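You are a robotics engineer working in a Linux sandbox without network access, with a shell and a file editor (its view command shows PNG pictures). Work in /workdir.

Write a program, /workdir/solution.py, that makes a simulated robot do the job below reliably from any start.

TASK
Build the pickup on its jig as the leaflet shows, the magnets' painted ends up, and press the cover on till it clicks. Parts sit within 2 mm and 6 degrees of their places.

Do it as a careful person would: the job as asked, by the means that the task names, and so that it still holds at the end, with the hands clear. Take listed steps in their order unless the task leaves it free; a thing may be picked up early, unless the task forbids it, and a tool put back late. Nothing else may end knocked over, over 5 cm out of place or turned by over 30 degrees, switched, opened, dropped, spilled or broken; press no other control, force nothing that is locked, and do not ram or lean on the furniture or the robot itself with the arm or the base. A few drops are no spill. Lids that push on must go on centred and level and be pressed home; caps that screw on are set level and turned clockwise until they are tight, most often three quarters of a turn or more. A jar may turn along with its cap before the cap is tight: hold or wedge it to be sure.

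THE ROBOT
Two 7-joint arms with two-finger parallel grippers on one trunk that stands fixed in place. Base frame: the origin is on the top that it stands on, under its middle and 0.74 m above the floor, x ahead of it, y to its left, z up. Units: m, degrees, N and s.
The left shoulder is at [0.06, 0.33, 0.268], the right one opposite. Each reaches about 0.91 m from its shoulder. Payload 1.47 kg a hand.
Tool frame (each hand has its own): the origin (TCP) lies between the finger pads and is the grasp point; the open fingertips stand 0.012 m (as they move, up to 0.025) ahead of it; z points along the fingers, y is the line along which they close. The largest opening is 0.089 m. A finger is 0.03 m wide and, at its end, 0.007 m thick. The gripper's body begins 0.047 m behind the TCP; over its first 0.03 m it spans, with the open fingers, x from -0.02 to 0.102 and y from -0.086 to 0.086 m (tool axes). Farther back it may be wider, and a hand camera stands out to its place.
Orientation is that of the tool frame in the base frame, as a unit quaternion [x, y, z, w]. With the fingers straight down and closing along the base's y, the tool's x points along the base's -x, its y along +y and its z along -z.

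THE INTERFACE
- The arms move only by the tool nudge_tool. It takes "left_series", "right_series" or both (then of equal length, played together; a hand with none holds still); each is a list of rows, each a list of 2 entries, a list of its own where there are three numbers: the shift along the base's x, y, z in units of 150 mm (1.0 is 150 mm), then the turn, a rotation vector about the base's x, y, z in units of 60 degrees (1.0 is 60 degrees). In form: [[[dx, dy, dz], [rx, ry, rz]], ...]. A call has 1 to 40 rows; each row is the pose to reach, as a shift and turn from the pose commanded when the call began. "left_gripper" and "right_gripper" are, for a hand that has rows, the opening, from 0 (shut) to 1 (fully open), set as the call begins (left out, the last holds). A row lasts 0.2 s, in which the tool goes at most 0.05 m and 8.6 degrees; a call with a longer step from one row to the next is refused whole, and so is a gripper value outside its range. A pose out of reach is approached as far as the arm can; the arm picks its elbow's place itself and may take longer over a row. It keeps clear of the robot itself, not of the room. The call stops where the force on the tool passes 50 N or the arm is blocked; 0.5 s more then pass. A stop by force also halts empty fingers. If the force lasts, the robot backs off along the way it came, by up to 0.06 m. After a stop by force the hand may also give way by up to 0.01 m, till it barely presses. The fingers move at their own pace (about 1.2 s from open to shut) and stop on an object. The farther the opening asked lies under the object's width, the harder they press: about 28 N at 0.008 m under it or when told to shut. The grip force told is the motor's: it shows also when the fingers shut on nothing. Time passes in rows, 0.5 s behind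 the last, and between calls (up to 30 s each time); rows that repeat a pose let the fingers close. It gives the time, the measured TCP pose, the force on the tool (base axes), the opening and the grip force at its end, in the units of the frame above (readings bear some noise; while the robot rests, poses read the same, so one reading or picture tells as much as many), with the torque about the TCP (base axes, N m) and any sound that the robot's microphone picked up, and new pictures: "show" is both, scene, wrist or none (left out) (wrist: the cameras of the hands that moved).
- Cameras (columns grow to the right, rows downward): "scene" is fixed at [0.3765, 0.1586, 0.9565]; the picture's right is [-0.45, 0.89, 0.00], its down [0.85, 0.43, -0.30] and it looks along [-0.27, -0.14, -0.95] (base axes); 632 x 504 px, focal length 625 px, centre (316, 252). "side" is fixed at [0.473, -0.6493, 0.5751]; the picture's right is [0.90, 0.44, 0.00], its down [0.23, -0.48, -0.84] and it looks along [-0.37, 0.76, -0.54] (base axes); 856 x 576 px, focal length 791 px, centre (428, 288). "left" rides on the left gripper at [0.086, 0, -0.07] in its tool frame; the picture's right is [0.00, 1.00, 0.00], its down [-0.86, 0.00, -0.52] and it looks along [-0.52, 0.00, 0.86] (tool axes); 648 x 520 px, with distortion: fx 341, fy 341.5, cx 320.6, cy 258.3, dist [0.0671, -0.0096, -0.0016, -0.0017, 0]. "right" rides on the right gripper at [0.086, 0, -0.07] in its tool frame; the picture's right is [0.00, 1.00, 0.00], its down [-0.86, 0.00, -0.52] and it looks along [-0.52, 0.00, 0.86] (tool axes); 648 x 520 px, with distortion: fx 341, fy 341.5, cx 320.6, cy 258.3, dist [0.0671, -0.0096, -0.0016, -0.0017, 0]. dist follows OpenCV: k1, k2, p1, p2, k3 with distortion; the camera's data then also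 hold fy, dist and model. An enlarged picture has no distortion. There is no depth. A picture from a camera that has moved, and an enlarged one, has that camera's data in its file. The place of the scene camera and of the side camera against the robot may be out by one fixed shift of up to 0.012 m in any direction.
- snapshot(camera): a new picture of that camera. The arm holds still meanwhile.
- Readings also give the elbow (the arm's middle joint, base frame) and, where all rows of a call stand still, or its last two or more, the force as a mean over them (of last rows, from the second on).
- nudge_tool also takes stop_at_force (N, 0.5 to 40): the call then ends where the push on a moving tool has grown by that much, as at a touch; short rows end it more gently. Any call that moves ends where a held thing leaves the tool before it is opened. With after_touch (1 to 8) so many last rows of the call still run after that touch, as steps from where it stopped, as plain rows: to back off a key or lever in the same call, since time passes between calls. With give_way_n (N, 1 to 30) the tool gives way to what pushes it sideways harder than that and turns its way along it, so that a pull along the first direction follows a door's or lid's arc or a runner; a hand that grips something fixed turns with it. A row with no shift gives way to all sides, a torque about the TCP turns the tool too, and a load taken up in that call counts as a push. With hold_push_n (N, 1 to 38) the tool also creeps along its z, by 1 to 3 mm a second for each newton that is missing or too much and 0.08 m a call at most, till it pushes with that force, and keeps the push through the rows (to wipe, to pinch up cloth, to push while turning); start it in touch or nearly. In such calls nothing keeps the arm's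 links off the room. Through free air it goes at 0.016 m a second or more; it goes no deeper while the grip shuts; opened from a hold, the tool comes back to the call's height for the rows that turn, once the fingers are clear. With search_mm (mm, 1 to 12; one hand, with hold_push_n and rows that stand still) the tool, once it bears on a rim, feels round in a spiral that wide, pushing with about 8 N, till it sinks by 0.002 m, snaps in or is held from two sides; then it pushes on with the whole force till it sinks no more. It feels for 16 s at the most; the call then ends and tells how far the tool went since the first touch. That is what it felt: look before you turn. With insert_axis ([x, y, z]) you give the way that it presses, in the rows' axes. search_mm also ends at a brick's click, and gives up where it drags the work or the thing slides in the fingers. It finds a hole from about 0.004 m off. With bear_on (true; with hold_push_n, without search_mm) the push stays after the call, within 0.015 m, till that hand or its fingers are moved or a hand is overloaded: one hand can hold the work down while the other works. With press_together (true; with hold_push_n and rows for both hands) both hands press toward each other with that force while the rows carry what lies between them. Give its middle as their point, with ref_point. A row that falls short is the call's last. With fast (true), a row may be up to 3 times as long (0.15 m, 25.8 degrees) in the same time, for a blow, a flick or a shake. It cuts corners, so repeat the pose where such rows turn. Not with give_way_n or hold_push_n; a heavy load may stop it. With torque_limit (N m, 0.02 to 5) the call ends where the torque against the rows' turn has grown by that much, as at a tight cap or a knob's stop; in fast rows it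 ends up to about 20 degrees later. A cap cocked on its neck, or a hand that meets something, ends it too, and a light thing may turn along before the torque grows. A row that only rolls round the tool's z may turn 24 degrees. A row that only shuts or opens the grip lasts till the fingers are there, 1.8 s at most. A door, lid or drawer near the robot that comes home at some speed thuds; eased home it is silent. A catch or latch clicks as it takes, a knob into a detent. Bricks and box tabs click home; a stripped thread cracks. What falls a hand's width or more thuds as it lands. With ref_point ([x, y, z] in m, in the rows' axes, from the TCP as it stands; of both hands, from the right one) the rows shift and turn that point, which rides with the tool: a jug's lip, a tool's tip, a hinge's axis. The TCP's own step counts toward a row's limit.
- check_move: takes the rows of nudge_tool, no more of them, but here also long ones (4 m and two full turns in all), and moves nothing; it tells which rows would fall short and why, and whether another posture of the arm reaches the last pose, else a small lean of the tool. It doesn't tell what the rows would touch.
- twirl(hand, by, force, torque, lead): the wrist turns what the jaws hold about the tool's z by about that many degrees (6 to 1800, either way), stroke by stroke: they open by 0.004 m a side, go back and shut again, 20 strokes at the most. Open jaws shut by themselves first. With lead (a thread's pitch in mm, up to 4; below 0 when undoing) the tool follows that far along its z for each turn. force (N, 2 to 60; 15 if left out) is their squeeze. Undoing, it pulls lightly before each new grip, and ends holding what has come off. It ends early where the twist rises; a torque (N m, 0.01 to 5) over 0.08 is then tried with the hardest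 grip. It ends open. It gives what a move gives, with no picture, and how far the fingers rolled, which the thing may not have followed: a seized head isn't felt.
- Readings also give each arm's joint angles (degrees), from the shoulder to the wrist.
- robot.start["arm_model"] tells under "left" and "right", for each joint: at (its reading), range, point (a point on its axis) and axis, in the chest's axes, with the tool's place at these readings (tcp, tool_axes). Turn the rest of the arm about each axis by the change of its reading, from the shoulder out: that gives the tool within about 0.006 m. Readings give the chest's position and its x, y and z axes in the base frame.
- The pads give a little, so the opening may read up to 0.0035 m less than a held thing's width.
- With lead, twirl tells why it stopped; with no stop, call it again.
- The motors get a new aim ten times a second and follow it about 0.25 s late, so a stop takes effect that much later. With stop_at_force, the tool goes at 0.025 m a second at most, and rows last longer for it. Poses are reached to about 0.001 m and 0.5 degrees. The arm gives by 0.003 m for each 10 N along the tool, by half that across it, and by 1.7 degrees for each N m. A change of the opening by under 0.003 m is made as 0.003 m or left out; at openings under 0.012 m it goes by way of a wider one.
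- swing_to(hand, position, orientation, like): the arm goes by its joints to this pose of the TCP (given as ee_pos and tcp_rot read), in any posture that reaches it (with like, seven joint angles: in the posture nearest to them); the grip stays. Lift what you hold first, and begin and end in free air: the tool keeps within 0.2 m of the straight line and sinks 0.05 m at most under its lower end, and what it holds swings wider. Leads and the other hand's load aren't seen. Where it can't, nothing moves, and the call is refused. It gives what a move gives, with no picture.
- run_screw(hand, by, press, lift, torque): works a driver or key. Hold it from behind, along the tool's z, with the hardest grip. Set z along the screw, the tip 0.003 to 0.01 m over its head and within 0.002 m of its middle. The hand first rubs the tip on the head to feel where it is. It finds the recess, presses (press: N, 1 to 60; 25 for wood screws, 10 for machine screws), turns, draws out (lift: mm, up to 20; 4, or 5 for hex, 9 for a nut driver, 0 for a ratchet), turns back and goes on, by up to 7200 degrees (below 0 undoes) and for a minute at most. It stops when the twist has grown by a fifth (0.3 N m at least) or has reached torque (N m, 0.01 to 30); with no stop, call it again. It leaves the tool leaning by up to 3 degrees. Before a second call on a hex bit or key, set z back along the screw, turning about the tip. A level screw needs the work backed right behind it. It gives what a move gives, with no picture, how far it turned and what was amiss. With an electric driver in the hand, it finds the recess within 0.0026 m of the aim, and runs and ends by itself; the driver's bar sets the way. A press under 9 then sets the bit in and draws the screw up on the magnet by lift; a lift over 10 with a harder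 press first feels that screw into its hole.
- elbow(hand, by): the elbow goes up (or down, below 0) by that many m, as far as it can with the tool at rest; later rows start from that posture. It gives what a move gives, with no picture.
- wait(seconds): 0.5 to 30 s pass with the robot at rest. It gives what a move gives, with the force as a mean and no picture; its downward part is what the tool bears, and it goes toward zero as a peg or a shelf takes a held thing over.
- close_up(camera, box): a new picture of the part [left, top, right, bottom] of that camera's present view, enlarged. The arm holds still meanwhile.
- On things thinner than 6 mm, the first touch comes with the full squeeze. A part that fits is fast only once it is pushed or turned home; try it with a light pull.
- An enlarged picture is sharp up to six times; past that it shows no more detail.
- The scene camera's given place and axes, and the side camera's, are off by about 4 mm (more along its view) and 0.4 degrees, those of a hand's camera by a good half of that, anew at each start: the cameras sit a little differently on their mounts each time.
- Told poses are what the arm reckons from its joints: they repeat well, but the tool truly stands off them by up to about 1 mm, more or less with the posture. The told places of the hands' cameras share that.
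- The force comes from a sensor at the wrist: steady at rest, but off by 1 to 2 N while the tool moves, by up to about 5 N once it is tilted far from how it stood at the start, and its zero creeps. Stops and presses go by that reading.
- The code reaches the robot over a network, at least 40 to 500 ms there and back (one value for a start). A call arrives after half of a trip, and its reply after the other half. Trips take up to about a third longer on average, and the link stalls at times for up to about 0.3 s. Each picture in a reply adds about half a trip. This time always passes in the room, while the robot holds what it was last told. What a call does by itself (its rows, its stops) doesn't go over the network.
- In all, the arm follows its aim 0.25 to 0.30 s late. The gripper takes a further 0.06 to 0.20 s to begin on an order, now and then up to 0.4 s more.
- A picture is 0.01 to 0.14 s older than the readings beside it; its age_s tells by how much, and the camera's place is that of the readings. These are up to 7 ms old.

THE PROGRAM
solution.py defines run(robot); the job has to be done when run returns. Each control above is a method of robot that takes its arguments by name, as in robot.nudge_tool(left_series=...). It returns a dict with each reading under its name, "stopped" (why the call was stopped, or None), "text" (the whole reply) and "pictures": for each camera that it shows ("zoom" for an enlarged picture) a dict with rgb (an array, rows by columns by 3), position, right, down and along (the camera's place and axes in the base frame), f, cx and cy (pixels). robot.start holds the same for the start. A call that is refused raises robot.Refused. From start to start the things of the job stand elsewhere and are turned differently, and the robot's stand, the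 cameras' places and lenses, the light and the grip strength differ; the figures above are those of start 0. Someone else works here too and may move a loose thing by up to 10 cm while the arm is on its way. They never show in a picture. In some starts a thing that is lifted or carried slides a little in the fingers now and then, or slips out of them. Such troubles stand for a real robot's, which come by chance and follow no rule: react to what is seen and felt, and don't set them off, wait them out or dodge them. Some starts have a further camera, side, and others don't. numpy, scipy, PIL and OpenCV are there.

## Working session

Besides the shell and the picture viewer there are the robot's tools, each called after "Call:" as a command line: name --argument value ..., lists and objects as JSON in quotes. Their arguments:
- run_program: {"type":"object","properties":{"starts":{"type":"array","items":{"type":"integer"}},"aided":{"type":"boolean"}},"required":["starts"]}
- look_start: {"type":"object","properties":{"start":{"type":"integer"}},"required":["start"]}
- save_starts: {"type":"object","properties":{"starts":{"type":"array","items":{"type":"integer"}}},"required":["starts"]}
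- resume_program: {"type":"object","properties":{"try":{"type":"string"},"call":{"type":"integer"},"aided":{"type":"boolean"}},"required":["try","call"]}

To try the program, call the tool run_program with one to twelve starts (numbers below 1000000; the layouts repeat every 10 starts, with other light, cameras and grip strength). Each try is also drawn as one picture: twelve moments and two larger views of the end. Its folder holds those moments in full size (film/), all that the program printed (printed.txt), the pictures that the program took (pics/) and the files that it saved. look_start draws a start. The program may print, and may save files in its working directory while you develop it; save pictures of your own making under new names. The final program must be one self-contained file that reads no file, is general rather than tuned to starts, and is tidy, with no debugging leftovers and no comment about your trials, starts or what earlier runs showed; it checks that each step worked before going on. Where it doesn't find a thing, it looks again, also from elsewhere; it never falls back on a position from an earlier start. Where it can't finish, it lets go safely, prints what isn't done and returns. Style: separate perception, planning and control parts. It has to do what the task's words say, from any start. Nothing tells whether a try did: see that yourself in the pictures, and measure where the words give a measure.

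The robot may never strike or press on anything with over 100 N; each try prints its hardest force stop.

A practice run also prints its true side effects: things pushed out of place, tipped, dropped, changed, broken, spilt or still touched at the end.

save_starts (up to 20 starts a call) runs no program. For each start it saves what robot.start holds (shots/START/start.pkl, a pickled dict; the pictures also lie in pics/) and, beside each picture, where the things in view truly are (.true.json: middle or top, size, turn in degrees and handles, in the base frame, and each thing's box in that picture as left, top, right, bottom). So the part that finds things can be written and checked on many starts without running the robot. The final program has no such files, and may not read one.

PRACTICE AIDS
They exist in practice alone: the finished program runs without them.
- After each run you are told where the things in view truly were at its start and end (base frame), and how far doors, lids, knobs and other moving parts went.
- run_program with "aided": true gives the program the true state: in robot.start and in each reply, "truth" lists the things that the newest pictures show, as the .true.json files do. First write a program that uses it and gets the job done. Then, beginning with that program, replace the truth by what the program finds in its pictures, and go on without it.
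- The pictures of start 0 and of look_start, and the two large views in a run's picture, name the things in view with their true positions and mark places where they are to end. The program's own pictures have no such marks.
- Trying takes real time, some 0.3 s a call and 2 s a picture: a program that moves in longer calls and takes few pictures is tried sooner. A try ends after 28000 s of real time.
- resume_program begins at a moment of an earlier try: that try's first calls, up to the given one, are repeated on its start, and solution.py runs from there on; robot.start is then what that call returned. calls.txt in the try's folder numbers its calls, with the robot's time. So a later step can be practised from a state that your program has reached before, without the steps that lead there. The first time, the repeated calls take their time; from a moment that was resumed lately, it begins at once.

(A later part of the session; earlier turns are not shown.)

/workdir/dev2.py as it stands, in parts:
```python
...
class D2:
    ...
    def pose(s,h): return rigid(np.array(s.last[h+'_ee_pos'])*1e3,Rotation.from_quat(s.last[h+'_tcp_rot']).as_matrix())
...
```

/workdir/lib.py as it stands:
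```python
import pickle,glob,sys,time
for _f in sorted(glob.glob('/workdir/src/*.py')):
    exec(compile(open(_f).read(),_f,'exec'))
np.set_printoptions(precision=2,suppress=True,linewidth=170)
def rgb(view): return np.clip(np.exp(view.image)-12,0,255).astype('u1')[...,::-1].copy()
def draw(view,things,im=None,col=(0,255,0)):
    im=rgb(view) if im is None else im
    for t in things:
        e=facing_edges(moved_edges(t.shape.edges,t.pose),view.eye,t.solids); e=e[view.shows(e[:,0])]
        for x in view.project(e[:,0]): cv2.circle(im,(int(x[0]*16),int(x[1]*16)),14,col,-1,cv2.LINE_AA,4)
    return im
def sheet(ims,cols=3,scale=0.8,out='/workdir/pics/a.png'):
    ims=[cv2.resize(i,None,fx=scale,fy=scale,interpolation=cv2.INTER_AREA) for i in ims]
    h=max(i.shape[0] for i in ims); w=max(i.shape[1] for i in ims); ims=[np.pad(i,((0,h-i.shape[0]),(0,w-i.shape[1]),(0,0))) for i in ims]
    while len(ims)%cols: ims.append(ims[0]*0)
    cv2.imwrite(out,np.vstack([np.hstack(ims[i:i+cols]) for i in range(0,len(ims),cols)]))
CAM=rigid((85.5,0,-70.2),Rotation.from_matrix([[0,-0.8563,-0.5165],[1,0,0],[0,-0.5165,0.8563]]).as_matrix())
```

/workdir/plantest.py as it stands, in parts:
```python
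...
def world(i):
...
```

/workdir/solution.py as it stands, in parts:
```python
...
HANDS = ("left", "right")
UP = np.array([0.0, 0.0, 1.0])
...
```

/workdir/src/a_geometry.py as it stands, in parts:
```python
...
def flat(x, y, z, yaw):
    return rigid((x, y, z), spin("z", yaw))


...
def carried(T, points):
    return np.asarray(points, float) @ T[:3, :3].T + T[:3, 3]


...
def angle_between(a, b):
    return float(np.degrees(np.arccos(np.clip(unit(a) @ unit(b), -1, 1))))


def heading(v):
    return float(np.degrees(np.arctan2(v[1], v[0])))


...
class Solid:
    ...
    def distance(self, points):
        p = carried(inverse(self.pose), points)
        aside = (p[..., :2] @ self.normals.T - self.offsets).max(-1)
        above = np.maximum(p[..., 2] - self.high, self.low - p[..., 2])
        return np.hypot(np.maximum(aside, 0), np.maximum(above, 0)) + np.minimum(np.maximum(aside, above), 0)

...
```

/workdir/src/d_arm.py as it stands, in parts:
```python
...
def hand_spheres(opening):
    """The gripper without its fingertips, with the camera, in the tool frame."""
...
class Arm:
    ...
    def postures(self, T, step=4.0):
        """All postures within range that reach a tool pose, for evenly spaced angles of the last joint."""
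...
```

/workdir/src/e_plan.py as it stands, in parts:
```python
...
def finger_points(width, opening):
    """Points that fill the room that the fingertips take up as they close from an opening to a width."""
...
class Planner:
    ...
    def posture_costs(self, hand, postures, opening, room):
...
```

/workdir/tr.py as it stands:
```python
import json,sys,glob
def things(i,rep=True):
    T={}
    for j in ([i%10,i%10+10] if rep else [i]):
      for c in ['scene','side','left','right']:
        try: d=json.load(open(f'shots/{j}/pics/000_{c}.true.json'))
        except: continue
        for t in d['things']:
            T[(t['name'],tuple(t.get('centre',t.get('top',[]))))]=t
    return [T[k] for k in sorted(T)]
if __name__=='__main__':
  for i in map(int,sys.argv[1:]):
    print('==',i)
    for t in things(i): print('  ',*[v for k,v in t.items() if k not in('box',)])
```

```bash
cd /workdir && python3 tr.py 1 2 3 4 5 6 7 8 9 | cut -c1-140; cat dev3.py; cat dev2.py | head -80
```

```text
== 1
   blue patch lead [0.321, -0.716, 0.003] [[0.307, -0.667, 0.002], [0.301, -0.777, 0.006], [0.341, -0.777, 0.006], [0.336, -0.667, 0.002]] 0
   blue plug [0.301, -0.8, 0.006] [0.012, 0.012, 0.048] 125.0 90 [0.0, 0.012]
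   blue plug [0.341, -0.8, 0.006] [0.012, 0.012, 0.048] 87.0 90 [0.0, 0.012]
   blue-tipped pole magnet [0.103, -0.237, 0.01] [0.006, 0.006, 0.019] -164.0 0 [0.0, 0.019]
   blue-tipped pole magnet [0.134, -0.431, 0.01] [0.006, 0.006, 0.019] -4.0 0 [0.0, 0.019]
   blue-tipped pole magnet [0.208, -0.401, 0.01] [0.006, 0.006, 0.019] 106.0 0 [0.0, 0.019]
   blue-tipped pole magnet [0.215, -0.369, 0.01] [0.006, 0.006, 0.019] -91.0 0 [0.0, 0.019]
   copper base plate [0.116, 0.02, 0.018] [0.088, 0.03, 0.002] -88.0 0 [0.017, 0.019]
   pickup cover [0.24, 0.025, 0.016] [0.088, 0.02, 0.014] -88.0 0 [0.009, 0.023]
   pickup jig [0.167, -0.17, 0.019] [0.13, 0.08, 0.038] -90.0 0 [0.0, 0.038]
   pickup leaflet [0.477, -0.176, 0.133] [0.42, 0.193, 0.265] -76.0 0 [0.0, 0.265]
   pickup parts board [0.179, 0.022, 0.009] [0.12, 0.19, 0.017] -88.0 0 [0.0, 0.017]
   red patch lead [0.24, -0.717, 0.003] [[0.227, -0.671, 0.002], [0.219, -0.777, 0.006], [0.259, -0.777, 0.006], [0.257, -0.671, 0.002]] 0.0
   red plug [0.219, -0.8, 0.006] [0.012, 0.012, 0.048] 90.0 90 [0.0, 0.012]
   red plug [0.259, -0.8, 0.006] [0.012, 0.012, 0.048] 86.0 90 [0.0, 0.012]
   red-tipped pole magnet [0.144, -0.406, 0.011] [0.006, 0.006, 0.022] 37.0 0 [0.0, 0.022]
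   red-tipped pole magnet [0.177, -0.344, 0.021] [0.006, 0.006, 0.022] 90.0 0 [0.01, 0.032]
   wound bobbin [0.18, 0.022, 0.017] [0.088, 0.03, 0.015] -88.0 0 [0.009, 0.024]
== 2
   blue patch lead [0.321, -0.516, 0.003] [[0.307, -0.467, 0.002], [0.301, -0.577, 0.006], [0.341, -0.577, 0.006], [0.336, -0.467, 0.002]] 0
   blue-tipped pole magnet [0.109, -0.151, 0.01] [0.006, 0.006, 0.019] 13.0 0 [0.0, 0.019]
   blue-tipped pole magnet [0.14, -0.169, 0.01] [0.006, 0.006, 0.019] 1.0 0 [0.0, 0.019]
   blue-tipped pole magnet [0.177, -0.168, 0.02] [0.006, 0.006, 0.019] 90.0 0 [0.01, 0.029]
   blue-tipped pole magnet [0.212, -0.156, 0.01] [0.006, 0.006, 0.019] -39.0 0 [0.0, 0.019]
   copper base plate [0.124, 0.197, 0.018] [0.088, 0.03, 0.002] -90.0 0 [0.017, 0.019]
   magnet rack [0.177, -0.18, 0.009] [0.16, 0.05, 0.017] -90.0 0 [0.0, 0.017]
   pickup cover [0.299, 0.155, 0.013] [0.088, 0.02, 0.014] -163.0 9 [0.0, 0.027]
   pickup jig [0.167, 0.03, 0.019] [0.13, 0.08, 0.038] -90.0 0 [0.0, 0.038]
   pickup leaflet [0.501, -0.013, 0.133] [0.42, 0.193, 0.265] -95.0 0 [0.0, 0.265]
   pickup parts board [0.187, 0.197, 0.009] [0.12, 0.19, 0.017] -90.0 0 [0.0, 0.017]
   red patch lead [0.239, -0.517, 0.003] [[0.227, -0.471, 0.002], [0.219, -0.577, 0.006], [0.259, -0.577, 0.006], [0.257, -0.471, 0.002]] 0.
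   red-tipped pole magnet [0.136, -0.121, 0.011] [0.006, 0.006, 0.022] -144.0 0 [0.0, 0.022]
   red-tipped pole magnet [0.206, -0.209, 0.011] [0.006, 0.006, 0.022] -61.0 0 [0.0, 0.022]
   wound bobbin [0.213, 0.226, 0.017] [0.088, 0.03, 0.015] 74.0 0 [0.009, 0.024]
   yellow patch lead [0.403, -0.516, 0.003] [[0.388, -0.466, 0.002], [0.383, -0.577, 0.006], [0.423, -0.577, 0.006], [0.417, -0.467, 0.002]]
== 3
   blue patch lead [0.321, -0.616, 0.003] [[0.307, -0.568, 0.002], [0.301, -0.677, 0.006], [0.341, -0.677, 0.006], [0.336, -0.567, 0.002]] 0
   blue plug [0.301, -0.7, 0.006] [0.012, 0.012, 0.048] 125.0 90 [0.0, 0.012]
   blue plug [0.341, -0.7, 0.006] [0.012, 0.012, 0.048] 87.0 90 [0.0, 0.012]
   blue-tipped pole magnet [0.118, -0.195, 0.01] [0.006, 0.006, 0.019] 172.0 0 [0.0, 0.019]
   blue-tipped pole magnet [0.177, -0.316, 0.02] [0.006, 0.006, 0.019] 90.0 0 [0.01, 0.029]
   blue-tipped pole magnet [0.177, -0.268, 0.02] [0.006, 0.006, 0.019] 90.0 0 [0.01, 0.029]
   blue-tipped pole magnet [0.227, -0.328, 0.01] [0.006, 0.006, 0.019] 171.0 0 [0.0, 0.019]
   copper base plate [0.114, 0.12, 0.018] [0.088, 0.03, 0.002] -90.0 0 [0.017, 0.019]
   pickup cover [0.286, 0.097, 0.011] [0.088, 0.02, 0.014] 84.0 30 [0.0, 0.022]
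   pickup jig [0.167, -0.07, 0.019] [0.13, 0.08, 0.038] -90.0 0 [0.0, 0.038]
   pickup leaflet [0.502, -0.035, 0.133] [0.42, 0.193, 0.265] -84.0 0 [0.0, 0.265]
   pickup parts board [0.177, 0.12, 0.009] [0.12, 0.19, 0.017] -90.0 0 [0.0, 0.017]
   red patch lead [0.239, -0.617, 0.003] [[0.227, -0.571, 0.002], [0.219, -0.677, 0.006], [0.259, -0.677, 0.006], [0.257, -0.571, 0.002]] 0.
   red plug [0.219, -0.7, 0.006] [0.012, 0.012, 0.048] 90.0 90 [0.0, 0.012]
   red plug [0.259, -0.7, 0.006] [0.012, 0.012, 0.048] 86.0 90 [0.0, 0.012]
   red-tipped pole magnet [0.177, -0.34, 0.021] [0.006, 0.006, 0.022] 90.0 0 [0.01, 0.032]
   red-tipped pole magnet [0.209, -0.232, 0.011] [0.006, 0.006, 0.022] -23.0 0 [0.0, 0.022]
   wound bobbin [0.171, 0.171, 0.017] [0.088, 0.03, 0.015] 96.0 0 [0.009, 0.024]
   yellow patch lead [0.403, -0.616, 0.003] [[0.387, -0.566, 0.002], [0.383, -0.677, 0.006], [0.423, -0.677, 0.006], [0.417, -0.568, 0.002]]
   yellow plug [0.383, -0.7, 0.006] [0.012, 0.012, 0.048] 96.0 90 [0.0, 0.012]
   yellow plug [0.423, -0.7, 0.006] [0.012, 0.012, 0.048] 65.0 90 [0.0, 0.012]
== 4
   blue patch lead [0.321, -0.516, 0.003] [[0.307, -0.467, 0.002], [0.301, -0.577, 0.006], [0.341, -0.577, 0.006], [0.336, -0.467, 0.002]] 0
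   blue-tipped pole magnet [0.082, 0.063, 0.01] [0.006, 0.006, 0.019] 96.0 0 [0.0, 0.019]
   blue-tipped pole magnet [0.177, -0.192, 0.02] [0.006, 0.006, 0.019] 90.0 0 [0.01, 0.029]
   blue-tipped pole magnet [0.212, -0.185, 0.01] [0.006, 0.006, 0.019] 80.0 0 [0.0, 0.019]
   blue-tipped pole magnet [0.22, -0.225, 0.01] [0.006, 0.006, 0.019] -120.0 0 [0.0, 0.019]
   copper base plate [0.108, 0.179, 0.018] [0.088, 0.03, 0.002] -92.0 0 [0.017, 0.019]
   magnet rack [0.177, -0.18, 0.009] [0.16, 0.05, 0.017] -90.0 0 [0.0, 0.017]
   pickup cover [0.284, 0.126, 0.007] [0.088, 0.02, 0.014] -119.0 0 [0.0, 0.014]
   pickup jig [0.167, 0.03, 0.019] [0.13, 0.08, 0.038] -90.0 0 [0.0, 0.038]
   pickup leaflet [0.483, 0.055, 0.133] [0.42, 0.193, 0.265] -94.0 0 [0.0, 0.265]
   pickup parts board [0.171, 0.177, 0.009] [0.12, 0.19, 0.017] -92.0 0 [0.0, 0.017]
   red-tipped pole magnet [0.142, -0.16, 0.011] [0.006, 0.006, 0.022] -116.0 0 [0.0, 0.022]
   red-tipped pole magnet [0.223, -0.13, 0.011] [0.006, 0.006, 0.022] 86.0 0 [0.0, 0.022]
   wound bobbin [0.172, 0.177, 0.017] [0.088, 0.03, 0.015] -92.0 0 [0.009, 0.024]
   yellow patch lead [0.403, -0.516, 0.003] [[0.388, -0.466, 0.002], [0.383, -0.577, 0.006], [0.423, -0.577, 0.006], [0.417, -0.467, 0.002]]
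== 5
   blue patch lead [0.321, -0.666, 0.003] [[0.307, -0.618, 0.002], [0.301, -0.727, 0.006], [0.341, -0.727, 0.006], [0.336, -0.617, 0.002]] 0
   blue plug [0.301, -0.75, 0.006] [0.012, 0.012, 0.048] 125.0 90 [0.0, 0.012]
   blue plug [0.341, -0.75, 0.006] [0.012, 0.012, 0.048] 87.0 90 [0.0, 0.012]
   blue-tipped pole magnet [0.139, -0.381, 0.01] [0.006, 0.006, 0.019] 173.0 0 [0.0, 0.019]
   blue-tipped pole magnet [0.153, -0.347, 0.01] [0.006, 0.006, 0.019] 29.0 0 [0.0, 0.019]
   blue-tipped pole magnet [0.184, -0.318, 0.02] [0.006, 0.006, 0.019] 89.0 0 [0.01, 0.029]
   blue-tipped pole magnet [0.185, -0.318, 0.02] [0.006, 0.006, 0.019] 89.0 0 [0.01, 0.029]
   blue-tipped pole magnet [0.28, -0.29, 0.01] [0.006, 0.006, 0.019] -118.0 0 [0.0, 0.019]
   copper base plate [0.116, 0.054, 0.018] [0.088, 0.03, 0.002] -93.0 0 [0.017, 0.019]
   pickup cover [0.241, 0.047, 0.016] [0.088, 0.02, 0.014] -93.0 0 [0.009, 0.023]
   pickup jig [0.167, -0.12, 0.019] [0.13, 0.08, 0.038] -90.0 0 [0.0, 0.038]
   pickup leaflet [0.462, -0.066, 0.133] [0.42, 0.193, 0.265] -83.0 0 [0.0, 0.265]
   pickup leaflet [0.462, -0.065, 0.133] [0.42, 0.193, 0.265] -83.0 0 [0.0, 0.265]
   pickup parts board [0.179, 0.05, 0.009] [0.12, 0.19, 0.017] -93.0 0 [0.0, 0.017]
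   red patch lead [0.239, -0.667, 0.003] [[0.227, -0.621, 0.002], [0.219, -0.727, 0.006], [0.259, -0.727, 0.006], [0.257, -0.621, 0.002]] 0.
   red patch lead [0.24, -0.667, 0.003] [[0.227, -0.621, 0.002], [0.219, -0.727, 0.006], [0.259, -0.727, 0.006], [0.257, -0.621, 0.002]] 0.0
   red plug [0.219, -0.75, 0.006] [0.012, 0.012, 0.048] 90.0 90 [0.0, 0.012]
   red plug [0.259, -0.75, 0.006] [0.012, 0.012, 0.048] 86.0 90 [0.0, 0.012]
   red-tipped pole magnet [0.214, -0.308, 0.011] [0.006, 0.006, 0.022] 69.0 0 [0.0, 0.022]
   red-tipped pole magnet [0.215, -0.366, 0.011] [0.006, 0.006, 0.022] -122.0 0 [0.0, 0.022]
   red-tipped pole magnet [0.216, -0.366, 0.011] [0.006, 0.006, 0.022] -122.0 0 [0.0, 0.022]
   wound bobbin [0.18, 0.05, 0.017] [0.088, 0.03, 0.015] -93.0 0 [0.009, 0.024]
== 6
   blue patch lead [0.321, -0.516, 0.003] [[0.307, -0.467, 0.002], [0.301, -0.577, 0.006], [0.341, -0.577, 0.006], [0.336, -0.467, 0.002]] 0
   blue-tipped pole magnet [0.136, -0.214, 0.01] [0.006, 0.006, 0.019] 140.0 0 [0.0, 0.019]
   blue-tipped pole magnet [0.177, -0.216, 0.02] [0.006, 0.006, 0.019] 90.0 0 [0.01, 0.029]
   blue-tipped pole magnet [0.219, -0.194, 0.01] [0.006, 0.006, 0.019] 11.0 0 [0.0, 0.019]
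   blue-tipped pole magnet [0.236, -0.279, 0.01] [0.006, 0.006, 0.019] -100.0 0 [0.0, 0.019]
   copper base plate [0.115, 0.2, 0.018] [0.088, 0.03, 0.002] -100.0 0 [0.017, 0.019]
   magnet rack [0.177, -0.18, 0.009] [0.16, 0.05, 0.017] -90.0 0 [0.0, 0.017]
   pickup cover [0.28, 0.139, 0.014] [0.088, 0.02, 0.014] 164.0 9 [0.0, 0.028]
   pickup jig [0.167, 0.03, 0.019] [0.13, 0.08, 0.038] -90.0 0 [0.0, 0.038]
   pickup leaflet [0.504, 0.052, 0.133] [0.42, 0.193, 0.265] -77.0 0 [0.0, 0.265]
   pickup parts board [0.177, 0.189, 0.009] [0.12, 0.19, 0.017] -100.0 0 [0.0, 0.017]
   red patch lead [0.239, -0.517, 0.003] [[0.227, -0.471, 0.002], [0.219, -0.577, 0.006], [0.259, -0.577, 0.006], [0.257, -0.471, 0.002]] 0.
   red-tipped pole magnet [0.141, -0.169, 0.003] [0.006, 0.006, 0.022] -90.0 90 [-0.001, 0.007]
   red-tipped pole magnet [0.227, -0.163, 0.011] [0.006, 0.006, 0.022] 157.0 0 [0.0, 0.022]
   wound bobbin [0.178, 0.189, 0.017] [0.088, 0.03, 0.015] -100.0 0 [0.009, 0.024]
   yellow patch lead [0.403, -0.516, 0.003] [[0.388, -0.466, 0.002], [0.383, -0.577, 0.006], [0.423, -0.577, 0.006], [0.417, -0.467, 0.002]]
   yellow plug [0.383, -0.6, 0.006] [0.012, 0.012, 0.048] 96.0 90 [0.0, 0.012]
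   yellow plug [0.423, -0.6, 0.006] [0.012, 0.012, 0.048] 65.0 90 [0.0, 0.012]
== 7
   blue patch lead [0.321, -0.566, 0.003] [[0.307, -0.517, 0.002], [0.301, -0.627, 0.006], [0.341, -0.627, 0.006], [0.336, -0.517, 0.002]] 0
   blue-tipped pole magnet [0.173, -0.285, 0.02] [0.006, 0.006, 0.019] 69.0 0 [0.01, 0.029]
   blue-tipped pole magnet [0.205, -0.286, 0.01] [0.006, 0.006, 0.019] -102.0 0 [0.0, 0.019]
   blue-tipped pole magnet [0.218, -0.263, 0.003] [0.006, 0.006, 0.019] -175.0 90 [-0.001, 0.008]
   blue-tipped pole magnet [0.288, -0.131, 0.01] [0.006, 0.006, 0.019] 28.0 0 [0.0, 0.019]
   copper base plate [0.107, 0.146, 0.018] [0.088, 0.03, 0.002] -79.0 0 [0.017, 0.019]
   magnet rack [0.186, -0.252, 0.009] [0.16, 0.05, 0.017] -111.0 0 [0.0, 0.017]
   pickup cover [0.282, 0.179, 0.013] [0.088, 0.02, 0.014] -120.0 10 [-0.001, 0.026]
   pickup jig [0.167, -0.02, 0.019] [0.13, 0.08, 0.038] -90.0 0 [0.0, 0.038]
   pickup leaflet [0.499, -0.031, 0.133] [0.42, 0.193, 0.265] -76.0 0 [0.0, 0.265]
   pickup parts board [0.169, 0.158, 0.009] [0.12, 0.19, 0.017] -79.0 0 [0.0, 0.017]
   red-tipped pole magnet [0.199, -0.218, 0.021] [0.006, 0.006, 0.022] 69.0 0 [0.01, 0.032]
   red-tipped pole magnet [0.207, -0.194, 0.021] [0.006, 0.006, 0.022] 82.0 17 [0.009, 0.033]
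   wound bobbin [0.172, 0.192, 0.017] [0.088, 0.03, 0.015] 72.0 0 [0.009, 0.024]
   yellow patch lead [0.403, -0.566, 0.003] [[0.388, -0.516, 0.002], [0.383, -0.627, 0.006], [0.423, -0.627, 0.006], [0.417, -0.517, 0.002]]
== 8
   blue patch lead [0.321, -0.716, 0.003] [[0.307, -0.667, 0.002], [0.301, -0.777, 0.006], [0.341, -0.777, 0.006], [0.336, -0.667, 0.002]] 0
   blue plug [0.301, -0.8, 0.006] [0.012, 0.012, 0.048] 125.0 90 [0.0, 0.012]
   blue-tipped pole magnet [0.137, -0.409, 0.01] [0.006, 0.006, 0.019] -15.0 0 [0.0, 0.019]
   blue-tipped pole magnet [0.177, -0.344, 0.02] [0.006, 0.006, 0.019] -145.0 0 [0.01, 0.029]
   blue-tipped pole magnet [0.225, -0.327, 0.01] [0.006, 0.006, 0.019] -35.0 0 [0.0, 0.019]
   blue-tipped pole magnet [0.25, -0.333, 0.01] [0.006, 0.006, 0.019] -125.0 0 [0.0, 0.019]
   copper base plate [0.106, 0.025, 0.018] [0.088, 0.03, 0.002] -94.0 0 [0.017, 0.019]
   pickup cover [0.303, -0.074, 0.007] [0.088, 0.02, 0.014] -62.0 0 [0.0, 0.014]
   pickup jig [0.167, -0.17, 0.019] [0.13, 0.08, 0.038] -90.0 0 [0.0, 0.038]
   pickup leaflet [0.496, -0.121, 0.133] [0.42, 0.193, 0.265] -79.0 0 [0.0, 0.265]
   pickup parts board [0.169, 0.021, 0.009] [0.12, 0.19, 0.017] -94.0 0 [0.0, 0.017]
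   red patch lead [0.239, -0.717, 0.003] [[0.227, -0.671, 0.002], [0.219, -0.777, 0.006], [0.259, -0.777, 0.006], [0.257, -0.671, 0.002]] 0.
   red patch lead [0.24, -0.717, 0.003] [[0.227, -0.671, 0.002], [0.219, -0.777, 0.006], [0.259, -0.777, 0.006], [0.257, -0.671, 0.002]] 0.0
   red plug [0.219, -0.8, 0.006] [0.012, 0.012, 0.048] 90.0 90 [0.0, 0.012]
   red plug [0.259, -0.8, 0.006] [0.012, 0.012, 0.048] 86.0 90 [0.0, 0.012]
   red-tipped pole magnet [0.209, -0.412, 0.011] [0.006, 0.006, 0.022] 27.0 0 [0.0, 0.022]
   red-tipped pole magnet [0.222, -0.379, 0.011] [0.006, 0.006, 0.022] 29.0 0 [0.0, 0.022]
   wound bobbin [0.17, 0.021, 0.017] [0.088, 0.03, 0.015] -94.0 0 [0.009, 0.024]
== 9
   blue patch lead [0.321, -0.616, 0.003] [[0.307, -0.568, 0.002], [0.301, -0.677, 0.006], [0.341, -0.677, 0.006], [0.336, -0.567, 0.002]] 0
   blue plug [0.301, -0.7, 0.006] [0.012, 0.012, 0.048] 125.0 90 [0.0, 0.012]
   blue plug [0.341, -0.7, 0.006] [0.012, 0.012, 0.048] 87.0 90 [0.0, 0.012]
   blue-tipped pole magnet [0.099, -0.22, 0.01] [0.006, 0.006, 0.019] 129.0 0 [0.0, 0.019]
   blue-tipped pole magnet [0.141, -0.247, 0.01] [0.006, 0.006, 0.019] 18.0 0 [0.0, 0.019]
   blue-tipped pole magnet [0.145, -0.268, 0.01] [0.006, 0.006, 0.019] 119.0 0 [0.0, 0.019]
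   blue-tipped pole magnet [0.208, -0.333, 0.01] [0.006, 0.006, 0.019] -140.0 0 [0.0, 0.019]
   copper base plate [0.117, 0.088, 0.018] [0.088, 0.03, 0.002] -88.0 0 [0.017, 0.019]
   pickup cover [0.31, 0.057, 0.012] [0.088, 0.02, 0.014] 31.0 7 [0.0, 0.024]
   pickup leaflet [0.505, -0.114, 0.133] [0.42, 0.193, 0.265] -80.0 0 [0.0, 0.265]
   red patch lead [0.239, -0.617, 0.003] [[0.227, -0.571, 0.002], [0.219, -0.677, 0.006], [0.259, -0.677, 0.006], [0.257, -0.571, 0.002]] 0.
   red plug [0.259, -0.7, 0.006] [0.012, 0.012, 0.048] 86.0 90 [0.0, 0.012]
   red-tipped pole magnet [0.135, -0.225, 0.011] [0.006, 0.006, 0.022] 116.0 0 [0.0, 0.022]
   red-tipped pole magnet [0.225, -0.312, 0.011] [0.006, 0.006, 0.022] -142.0 0 [0.0, 0.022]
   wound bobbin [0.181, 0.09, 0.017] [0.088, 0.03, 0.015] -88.0 0 [0.009, 0.024]
   yellow patch lead [0.403, -0.616, 0.003] [[0.387, -0.566, 0.002], [0.383, -0.677, 0.006], [0.423, -0.677, 0.006], [0.417, -0.568, 0.002]]
   yellow plug [0.383, -0.7, 0.006] [0.012, 0.012, 0.048] 96.0 90 [0.0, 0.012]
   yellow plug [0.423, -0.7, 0.006] [0.012, 0.012, 0.048] 65.0 90 [0.0, 0.012]
class D3(D2):
    def __init__(s,robot):
        super().__init__(robot); s.cmd={h:s.pose(h) for h in HANDS}
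    def rows(s,h,T,step=30):
        g=gap(s.cmd[h],T); n=int(max(1,np.ceil(np.linalg.norm(g[:3])/step),np.ceil(np.linalg.norm(g[3:])/7.5)))
        return [[list(g[:3]*k/n/150),list(g[3:]*k/n/60)] for k in range(1,n+1)]
    def move(s,h,T,grip=None,step=30,hold=0,say=True,text=False,**kw):
        rows=s.rows(h,T,step); rows+=[rows[-1]]*hold; a={h+'_series':rows}
        if grip is not None: a[h+'_gripper']=grip/88.9
        r=s.note(s.r.nudge_tool(**a,**kw))
        s.cmd[h]=s.pose(h) if (r['stopped'] or 'hold_push_n' in kw or 'give_way_n' in kw) else T
        if say: print('move',h[0],T[:3,3].round(1),'err',gap(T,s.pose(h)).round(1),(r['stopped'] or '')[:70],'F',r[h+'_force'],'w',r[h+'_grip_width'],r[h+'_gripper_force'],r['t'],[l for l in r['text'].split('\n') if 'ound' in l or 'click' in l],{k:v for k,v in r.items() if 'ound' in k})
        if text: print(r['text'])
        if not kw and not r['stopped'] and np.linalg.norm(gap(T,s.pose(h))[:3])>2.5 and np.linalg.norm(r[h+'_force'])<3:
            raise SystemExit('SHORT'+str([l for l in r['text'].split('\n') if 'reach' in l]))
        return r
    def swing(s,h,T,like):
        ok=super().swing(h,T,like)
        if ok: s.cmd[h]=T
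        return ok
    def grip(s,h,w): return s.move(h,s.cmd[h],grip=w)
    def up(s,h,z,**kw): return s.move(h,raised(s.cmd[h],z),**kw)
    def truth(s,*names):
        r=s.r.snapshot(camera='scene')
        T=r.get('truth',[]); T=T['things'] if isinstance(T,dict) else T
        for t in T:
            if any(n in t['name'] for n in names): print('   T',t['name'],t.get('centre'),t.get('yaw'),t.get('tilt'),t.get('foot_top_z'))
POST=[Block(np.eye(4),(0,0,0),(0,0,60),45),Block(np.eye(4),(-115,-25,92),(71,25,112)),Block(rigid((-15,0,110),spin('y',-14)),(0,0,0),(0,0,700),20)]
PARKQ=np.array([160,0,110,115,0,65,0.])
def clear(d,h,Q,w=20):
    A=d.A; C,r,l=A[h].spheres(Q,w); o='left' if h=='right' else 'right'
    O,ro,lo=A[o].spheres(d.q(o),0); far=l>=4
    dd=(np.linalg.norm(C[:,far,None]-O[0],axis=-1)-r[far,None]-ro).min((1,2))
    a,b=l>=5,l<=2
    s=(np.linalg.norm(C[:,a,None]-C[:,None,b],axis=-1)-r[a,None]-r[b]).min((1,2))
    p=np.min([(B.distance(C[:,l>=2])-r[l>=2]).min(1) for B in POST],0)
    return np.minimum(np.minimum(dd,s),p)
def best(d,h,T):
    Q=d.A[h].postures(T,3); 
    if not len(Q): return None,1e9
    c=clear(d,h,Q); m=d.A[h].margin(Q)
    cost=3*np.maximum(0,40-c)+4*np.maximum(0,20-m)+0.1*np.abs(Q[:,[2,4]]).sum(1)+0.02*np.abs(Q-d.q(h)).sum(1)
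    i=cost.argmin(); print('  best',h,Q[i].round(),c[i].round(),m[i].round()); return Q[i],cost[i]
def goto(d,h,T,up=50):
    q,_=best(d,h,T); H=raised(T,up); Q=d.A[h].postures(H,1); return d.swing(h,H,Q[np.abs(Q-q).sum(1).argmin()])
def park(d,h):
    return d.swing(h,d.A[h].tool(PARKQ),PARKQ)
def find(d,name):
    T=d.r.snapshot(camera='scene')['truth']; T=T['things'] if isinstance(T,dict) else T
    return [t for t in T if name in t['name']]
import pickle,time
np.set_printoptions(precision=2,suppress=True,linewidth=170)
CAM=rigid((85.5,0,-70.2),Rotation.from_matrix([[0,-0.8563,-0.5165],[1,0,0],[0,-0.5165,0.8563]]).as_matrix())
class D2:
    def __init__(s,robot):
        s.r=robot; s.last=dict(robot.start); s.log=[]; s.A={h:Arm(robot.start,h) for h in HANDS}
    def note(s,r): s.last.update(r); return r
    def pose(s,h): return rigid(np.array(s.last[h+'_ee_pos'])*1e3,Rotation.from_quat(s.last[h+'_tcp_rot']).as_matrix())
    def q(s,h): return np.array(s.last[h+'_joint angles'])
    def rows(s,h,T,step=30):
        g=gap(s.pose(h),T); n=int(max(1,np.ceil(np.linalg.norm(g[:3])/step),np.ceil(np.linalg.norm(g[3:])/7.5)))
        return [[list(g[:3]*k/n/150),list(g[3:]*k/n/60)] for k in range(1,n+1)]
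    def move(s,h,T,grip=None,step=30,hold=0,say=True,**kw):
        rows=s.rows(h,T,step); rows+=[rows[-1]]*hold; a={h+'_series':rows}
        if grip is not None: a[h+'_gripper']=grip/88.9
        r=s.note(s.r.nudge_tool(**a,**kw))
        if say: print('move',h,T[:3,3],'err',gap(T,s.pose(h)),(r['stopped'] or '')[:60],'F',r[h+'_force'],'w',r[h+'_grip_width'],r[h+'_gripper_force'],s.q(h).round(),r['t'])
        return r
    def swing(s,h,T,like):
        t0=time.time()
        try: r=s.note(s.r.swing_to(hand=h,position=list(T[:3,3]/1e3),orientation=list(Rotation.from_matrix(T[:3,:3]).as_quat()),like=list(map(float,like))))
        except s.r.Refused as e: print('REFUSED',h,T[:3,3],np.round(like),e,round(time.time()-t0,1)); return False
        print('swing',h,T[:3,3],'err',gap(T,s.pose(h)),r['stopped'],np.round(like),s.q(h).round(),r['t'],round(time.time()-t0,1)); return True
    def near(s,h,T,q,margin=5):
        Q=s.A[h].postures(T,1); Q=Q[s.A[h].margin(Q)>margin]; return Q[np.abs(Q[:,:6]-np.array(q)[:6]).sum(1).argmin()]
    def go(s,h,T,q): return s.swing(h,T,s.near(h,T,q))
    def keep(s,p,h,tag): s.log.append(dict(p,cam=h,tag=tag,T=s.pose(h),w=s.last[h+'_grip_width']*1e3)); return p
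    def snap(s,h,tag=''): return s.keep(s.r.snapshot(camera=h)['pictures'][h],h,tag)
    def zoom(s,h,X,size,tag=''):
        c=carried(inverse(s.pose(h)@CAM),X); u=np.array([320.6,258.3])+341*c[:2]/c[2]; half=max(54,341*size/2/c[2])*np.array([1,520/648]); u=np.clip(u,half,[648,520]-half)
        return s.keep(s.r.close_up(camera=h,box=[int(v) for v in np.r_[u-half,u+half]])['pictures']['zoom'],h,tag)
    def save(s): pickle.dump(s.log,open('log.pkl','wb'))
def tip_reach(w): return 25-55+np.sqrt(55**2-(w/2-9)**2)
```

View /workdir/start0/pics/000_side.png

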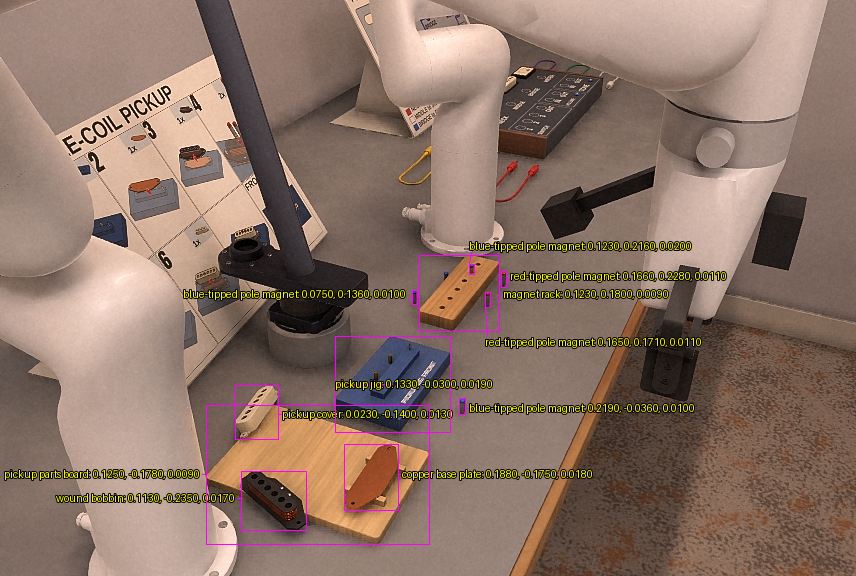

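```bash
cd /workdir && cat > pt2.py <<'E'
exec(open('plantest.py').read().split("if __name__")[0])
now={h:np.array([60,0,0,140,0,50,0]) for h in HANDS}
def why(i,shape,xy):
    W=world(i); t=min([w for w in W if w.shape is shape],key=lambda w:np.linalg.norm(w.pose[:2,3]-xy))
    room=[s for w in W if w is not t for s in w.solids]; op=t.shape.width+(7 if t.shape in MAGNETS else 10)
    print('==',i,shape.name,t.pose[:3,3])
    n=0
    for g in shape.grasps:
      for a in shape.turns:
        T=t.pose@flat(0,0,0,a)@g.tool
        tips=carried(T,finger_points(shape.width,op)); sp=hand_spheres(op); c=carried(T,sp[:,:3])
        fr=min(s.distance(tips).min() for s in room+TRUNK); hr=[(s.distance(c)-sp[:,3]).min() for s in room+TRUNK]
        if shape in MAGNETS and fr<0.2: continue
        info=[]
        for h in HANDS:
            Q=P.arms[h].postures(T,6)
            info.append((len(Q),round(P.posture_costs(h,Q,op,room).min(),0) if len(Q) else None))
        n+=1
        if n<24: print(' g',g.cost,'lean',round(angle_between(T[:3,2],-UP)),'yaw',round(heading(T[:3,0])),'finger',round(fr,1),'hand',round(min(hr),1),np.argmin(hr)-len(room),info)
why(1,PLATE,(120,20)); why(8,PLATE,(110,25)); why(0,BLUE_MAGNET,(93,198)); why(5,BLUE_MAGNET,(153,-347)); why(7,BLUE_MAGNET,(205,-286));why(9,BLUE_MAGNET,(208,-333))
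E
python3 pt2.py
```

```text
== 1 base plate [120.    20.14  17.  ]
 g 0.0 lean 0 yaw -88 finger 6.5 hand -20.0 1 [(78, np.float64(inf)), (78, np.float64(inf))]
 g 7.200000000000001 lean 12 yaw -88 finger 5.3 hand -15.5 1 [(94, np.float64(inf)), (70, np.float64(inf))]
 g 14.400000000000002 lean 12 yaw -88 finger 5.3 hand -19.6 1 [(78, np.float64(inf)), (83, np.float64(inf))]
 g 14.400000000000002 lean 24 yaw -88 finger 4.1 hand -5.8 1 [(141, np.float64(inf)), (69, np.float64(inf))]
 g 28.800000000000004 lean 24 yaw -88 finger 4.1 hand -19.0 1 [(75, np.float64(inf)), (136, np.float64(inf))]
 g 0.0 lean 0 yaw 92 finger 6.5 hand -20.0 1 [(78, np.float64(inf)), (77, np.float64(inf))]
 g 7.200000000000001 lean 12 yaw 92 finger 5.3 hand -19.6 1 [(78, np.float64(inf)), (83, np.float64(inf))]
 g 14.400000000000002 lean 12 yaw 92 finger 5.3 hand -15.5 1 [(94, np.float64(inf)), (70, np.float64(inf))]
 g 14.400000000000002 lean 24 yaw 92 finger 4.1 hand -19.0 1 [(75, np.float64(inf)), (136, np.float64(inf))]
 g 28.800000000000004 lean 24 yaw 92 finger 4.1 hand -5.8 1 [(141, np.float64(inf)), (69, np.float64(inf))]
== 8 base plate [109.99  24.72  17.  ]
 g 0.0 lean 0 yaw -94 finger 6.5 hand -21.9 1 [(81, np.float64(inf)), (75, np.float64(inf))]
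 g 7.200000000000001 lean 12 yaw -94 finger 5.3 hand -17.9 1 [(88, np.float64(inf)), (70, np.float64(inf))]
 g 14.400000000000002 lean 12 yaw -94 finger 5.3 hand -22.9 1 [(73, np.float64(inf)), (84, np.float64(inf))]
 g 14.400000000000002 lean 24 yaw -94 finger 4.1 hand 1.8 1 [(143, np.float64(inf)), (69, np.float64(inf))]
 g 28.800000000000004 lean 24 yaw -94 finger 4.1 hand -27.0 1 [(71, np.float64(inf)), (141, np.float64(inf))]
 g 0.0 lean 0 yaw 86 finger 6.5 hand -21.9 1 [(81, np.float64(inf)), (77, np.float64(inf))]
 g 7.200000000000001 lean 12 yaw 86 finger 5.3 hand -22.9 1 [(73, np.float64(inf)), (86, np.float64(inf))]
 g 14.400000000000002 lean 12 yaw 86 finger 5.3 hand -17.9 1 [(88, np.float64(inf)), (72, np.float64(inf))]
 g 14.400000000000002 lean 24 yaw 86 finger 4.1 hand -27.0 1 [(71, np.float64(inf)), (143, np.float64(inf))]
 g 28.800000000000004 lean 24 yaw 86 finger 4.1 hand 1.8 1 [(143, np.float64(inf)), (71, np.float64(inf))]
== 0 blue magnet [ 93. 198.   0.]
== 5 blue magnet [ 153. -347.    0.]
== 7 blue magnet [ 205. -286.    0.]
== 9 blue magnet [ 208. -333.    0.]
```

```bash
cd /workdir && cat > t1.py <<'E'
exec(open('/workdir/lib.py').read())
for r in ['005_start14','009_start14','010_start14']:
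    L=pickle.load(open(f'runs/{r}/log.pkl','rb'))
    for p in L[:14]: print(r,p['tag'],p['rgb'].shape,round(p['f'],1),round(p['cx'],1),round(p['cy'],1),p.get('w'),np.round(p['along'],3))
S=pickle.load(open('shots/4/start.pkl','rb')); print(S.keys(),S['pictures']['left'].keys())
for i in range(20):
    S=pickle.load(open(f'shots/{i}/start.pkl','rb')); print(i,list(S['pictures']),S['left_ee_pos'],S['right_ee_pos'],S['chest position'],S['left_grip_width'],S['pictures']['left']['f'],S['pictures']['left']['rgb'].shape)
E
python3 t1.py; cat runs/010_start14/calls.txt | cut -c1-200 | head -40
```

```text
005_start14 jig (520, 648, 3) 1039.8 325.2 333.9 None [ 0.   -0.49 -0.87]
005_start14 jig (520, 648, 3) 697.9 326.3 308.7 None [ 0.   -0.24 -0.97]
005_start14 jig (520, 648, 3) 785.3 323.4 311.8 None [-0.81  0.   -0.59]
005_start14 jig (520, 648, 3) 740.3 324.4 310.7 None [-0.41  0.   -0.91]
005_start14 jig (520, 648, 3) 871.3 324.8 316.6 None [-0.57 -0.57 -0.59]
005_start14 jig (520, 648, 3) 826.8 324.7 314.8 None [-0.38  0.65 -0.66]
005_start14 jig (520, 648, 3) 1088.3 328.4 339.1 None [-0.21  0.35 -0.91]
005_start14 plate (520, 648, 3) 1006.9 326.5 328.7 None [-0.76 -0.   -0.66]
005_start14 plate (520, 648, 3) 1007.3 323.7 330.1 None [-0.45  0.53 -0.72]
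005_start14 plate (520, 648, 3) 1006.9 326.5 328.7 None [-0.49 -0.28 -0.83]
005_start14 bobbin (520, 648, 3) 1121.9 320.4 340.0 None [-0.86  0.   -0.51]
005_start14 bobbin (520, 648, 3) 1062.1 323.7 337.1 None [-0.52  0.62 -0.58]
005_start14 bobbin (520, 648, 3) 1011.6 325.1 330.4 None [-0.21 -0.12 -0.97]
005_start14 cover (520, 648, 3) 1062.1 325.3 334.2 None [-0.38  0.65 -0.66]
009_start14 pre (520, 648, 3) 730.7 339.9 198.3 42.2 [ 0.02  0.52 -0.86]
009_start14 held (520, 648, 3) 626.6 339.0 135.6 30.0 [ 0.02  0.52 -0.86]
009_start14 lift (520, 648, 3) 624.5 341.5 133.4 30.0 [ 0.02  0.52 -0.86]
009_start14 over (520, 648, 3) 665.9 343.8 157.7 30.0 [-0.    0.52 -0.86]
009_start14 down (520, 648, 3) 622.4 341.5 132.9 30.0 [-0.    0.52 -0.86]
009_start14 down2 (520, 648, 3) 614.4 342.0 129.4 30.0 [-0.    0.52 -0.86]
009_start14 placed (520, 648, 3) 739.6 342.3 205.0 38.0 [-0.    0.52 -0.86]
009_start14 held (520, 648, 3) 618.5 321.5 130.3 0.0 [ 0.02  0.52 -0.86]
009_start14 lift (520, 648, 3) 623.9 321.4 133.4 0.0 [ 0.02  0.52 -0.86]
009_start14 over (520, 648, 3) 641.0 323.3 144.3 0.0 [-0.    0.52 -0.86]
009_start14 down (520, 648, 3) 625.4 324.1 135.8 0.0 [-0.    0.52 -0.86]
009_start14 placed (520, 648, 3) 748.7 326.5 207.5 26.1 [-0.    0.52 -0.86]
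010_start14 bpre (520, 648, 3) 745.4 307.5 208.7 30.0 [-0.03  0.52 -0.86]
010_start14 bheld (520, 648, 3) 622.3 305.9 132.9 15.8 [-0.03  0.52 -0.86]
010_start14 bover (520, 648, 3) 638.6 324.1 147.5 15.8 [-0.    0.52 -0.85]
010_start14 bdown (520, 648, 3) 630.2 324.1 141.9 15.8 [-0.    0.52 -0.85]
010_start14 bplaced (520, 648, 3) 754.7 323.5 215.6 26.1 [-0.    0.52 -0.85]
010_start14 mpre (520, 648, 3) 1994.5 324.1 19.8 13.899999999999999 [-0.01 -0.52 -0.85]
010_start14 mheld (520, 648, 3) 1815.2 326.9 -93.0 6.3 [-0.01 -0.52 -0.85]
010_start14 mover (520, 648, 3) 1935.2 327.0 -15.3 6.3 [-0.   -0.52 -0.86]
010_start14 mover2 (520, 648, 3) 742.8 324.5 193.0 6.3 [-0.   -0.52 -0.86]
010_start14 mdown (520, 648, 3) 1829.4 334.9 -71.6 6.3 [-0.   -0.52 -0.86]
dict_keys(['stopped', 'text', 't', 'left_ee_pos', 'left_tcp_rot', 'left_force', 'left_ft_torque', 'left_grip_width', 'left_gripper_force', 'left_joint angles', 'left_elbow', 'right_ee_pos', 'right_tcp_rot', 'right_force', 'right_ft_torque', 'right_grip_width', 'right_gripper_force', 'right_joint angles', 'right_elbow', 'chest position', 'chest axes', 'pictures', 'arm_model']) dict_keys(['position', 'right', 'down', 'along', 'f', 'cx', 'cy', 'fy', 'dist', 'model', 'age_s', 'rgb'])
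0 ['scene', 'right', 'left', 'side'] [0.4178, 0.1992, 0.3028] [0.4349, -0.1571, 0.2465] [-0.0001, -0.0, 0.2678] 0.0889 341.0 (520, 648, 3)
1 ['scene', 'right', 'left', 'side'] [0.388, -0.0484, 0.3338] [0.0685, -0.7304, 0.2624] [-0.0, 0.0001, 0.2678] 0.0889 341.0 (520, 648, 3)
2 ['scene', 'right', 'left', 'side'] [0.4265, 0.1805, 0.2894] [0.4039, -0.2279, 0.271] [0.0002, 0.0001, 0.2679] 0.0888 341.0 (520, 648, 3)
3 ['scene', 'right', 'left', 'side'] [0.388, -0.0537, 0.2926] [0.1966, -0.707, 0.3031] [-0.0001, -0.0, 0.268] 0.0887 341.0 (520, 648, 3)
4 ['scene', 'right', 'left', 'side'] [0.3621, 0.1501, 0.3405] [0.4279, -0.176, 0.2451] [-0.0001, 0.0001, 0.268] 0.0888 341.0 (520, 648, 3)
5 ['scene', 'right', 'left', 'side'] [0.4621, -0.019, 0.2973] [0.1867, -0.7094, 0.3475] [-0.0, 0.0003, 0.2681] 0.0888 341.0 (520, 648, 3)
6 ['scene', 'right', 'left', 'side'] [0.3818, 0.0866, 0.3052] [0.3956, -0.2406, 0.3335] [-0.0001, 0.0, 0.268] 0.0889 341.0 (520, 648, 3)
7 ['scene', 'right', 'left', 'side'] [0.3889, 0.0447, 0.2818] [0.3925, -0.2461, 0.2778] [-0.0, 0.0002, 0.2681] 0.0889 341.0 (520, 648, 3)
8 ['scene', 'right', 'left', 'side'] [0.4616, -0.0345, 0.2223] [0.068, -0.7307, 0.3441] [0.0, -0.0, 0.268] 0.0888 341.0 (520, 648, 3)
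9 ['scene', 'right', 'left', 'side'] [0.4955, -0.0103, 0.3094] [0.3675, -0.5264, 0.3492] [-0.0, -0.0001, 0.2681] 0.0888 341.0 (520, 648, 3)
10 ['scene', 'right', 'left', 'side'] [0.3744, 0.1153, 0.3432] [0.4377, -0.1502, 0.2878] [-0.0001, -0.0, 0.268] 0.0889 341.0 (520, 648, 3)
11 ['scene', 'right', 'left', 'side'] [0.3905, -0.0313, 0.2585] [0.0689, -0.7305, 0.3524] [0.0, 0.0, 0.268] 0.0887 341.0 (520, 648, 3)
12 ['scene', 'right', 'left', 'side'] [0.4376, 0.151, 0.2624] [0.4007, -0.231, 0.3127] [0.0001, -0.0, 0.268] 0.0887 341.0 (520, 648, 3)
13 ['scene', 'right', 'left', 'side'] [0.4627, -0.0159, 0.2867] [0.4205, -0.4549, 0.343] [-0.0001, 0.0, 0.268] 0.0888 341.0 (520, 648, 3)
14 ['scene', 'right', 'left', 'side'] [0.4164, 0.2034, 0.2605] [0.426, -0.181, 0.2465] [-0.0, 0.0001, 0.2678] 0.0888 341.0 (520, 648, 3)
15 ['scene', 'right', 'left', 'side'] [0.3885, -0.049, 0.2994] [0.1869, -0.7101, 0.3529] [0.0001, -0.0001, 0.2681] 0.0888 341.0 (520, 648, 3)
16 ['scene', 'right', 'left', 'side'] [0.3881, 0.0527, 0.285] [0.4305, -0.3481, 0.2529] [-0.0, -0.0001, 0.268] 0.0889 341.0 (520, 648, 3)
17 ['scene', 'right', 'left', 'side'] [0.3871, 0.0586, 0.3172] [0.3643, -0.2853, 0.3326] [0.0, -0.0001, 0.2678] 0.089 341.0 (520, 648, 3)
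18 ['scene', 'right', 'left', 'side'] [0.3902, -0.03, 0.3367] [0.0687, -0.7303, 0.3039] [0.0001, 0.0001, 0.2678] 0.0887 341.0 (520, 648, 3)
19 ['scene', 'right', 'left', 'side'] [0.3864, -0.0637, 0.3406] [0.3182, -0.491, 0.2617] [-0.0, 0.0, 0.268] 0.0888 341.0 (520, 648, 3)
1 4.3 s swing_to
2 5.9 s nudge_tool
3 6.2 s close_up
4 8.7 s nudge_tool
5 10.1 s nudge_tool
6 10.5 s close_up
7 11.9 s nudge_tool
8 12.3 s close_up
9 14.7 s swing_to
10 15.8 s nudge_tool
11 16.1 s close_up
12 18.4 s nudge_tool
13 18.7 s close_up
14 19.2 s snapshot
15 21.3 s nudge_tool
16 21.7 s close_up
17 22.2 s snapshot
18 23.6 s nudge_tool
19 24.9 s nudge_tool
20 25.2 s close_up
21 25.7 s snapshot
22 27.7 s swing_to
23 29.0 s nudge_tool
24 29.3 s snapshot
25 30.8 s nudge_tool
26 31.1 s close_up
27 32.8 s nudge_tool
28 34.5 s nudge_tool
29 34.8 s close_up
30 37.1 s nudge_tool
31 39.1 s swing_to
32 41.0 s nudge_tool
33 41.4 s close_up
34 44.1 s nudge_tool
35 44.5 s close_up
36 46.2 s nudge_tool
37 47.3 s nudge_tool
38 47.6 s close_up
39 48.1 s snapshot
40 52.8 s swing_to
```

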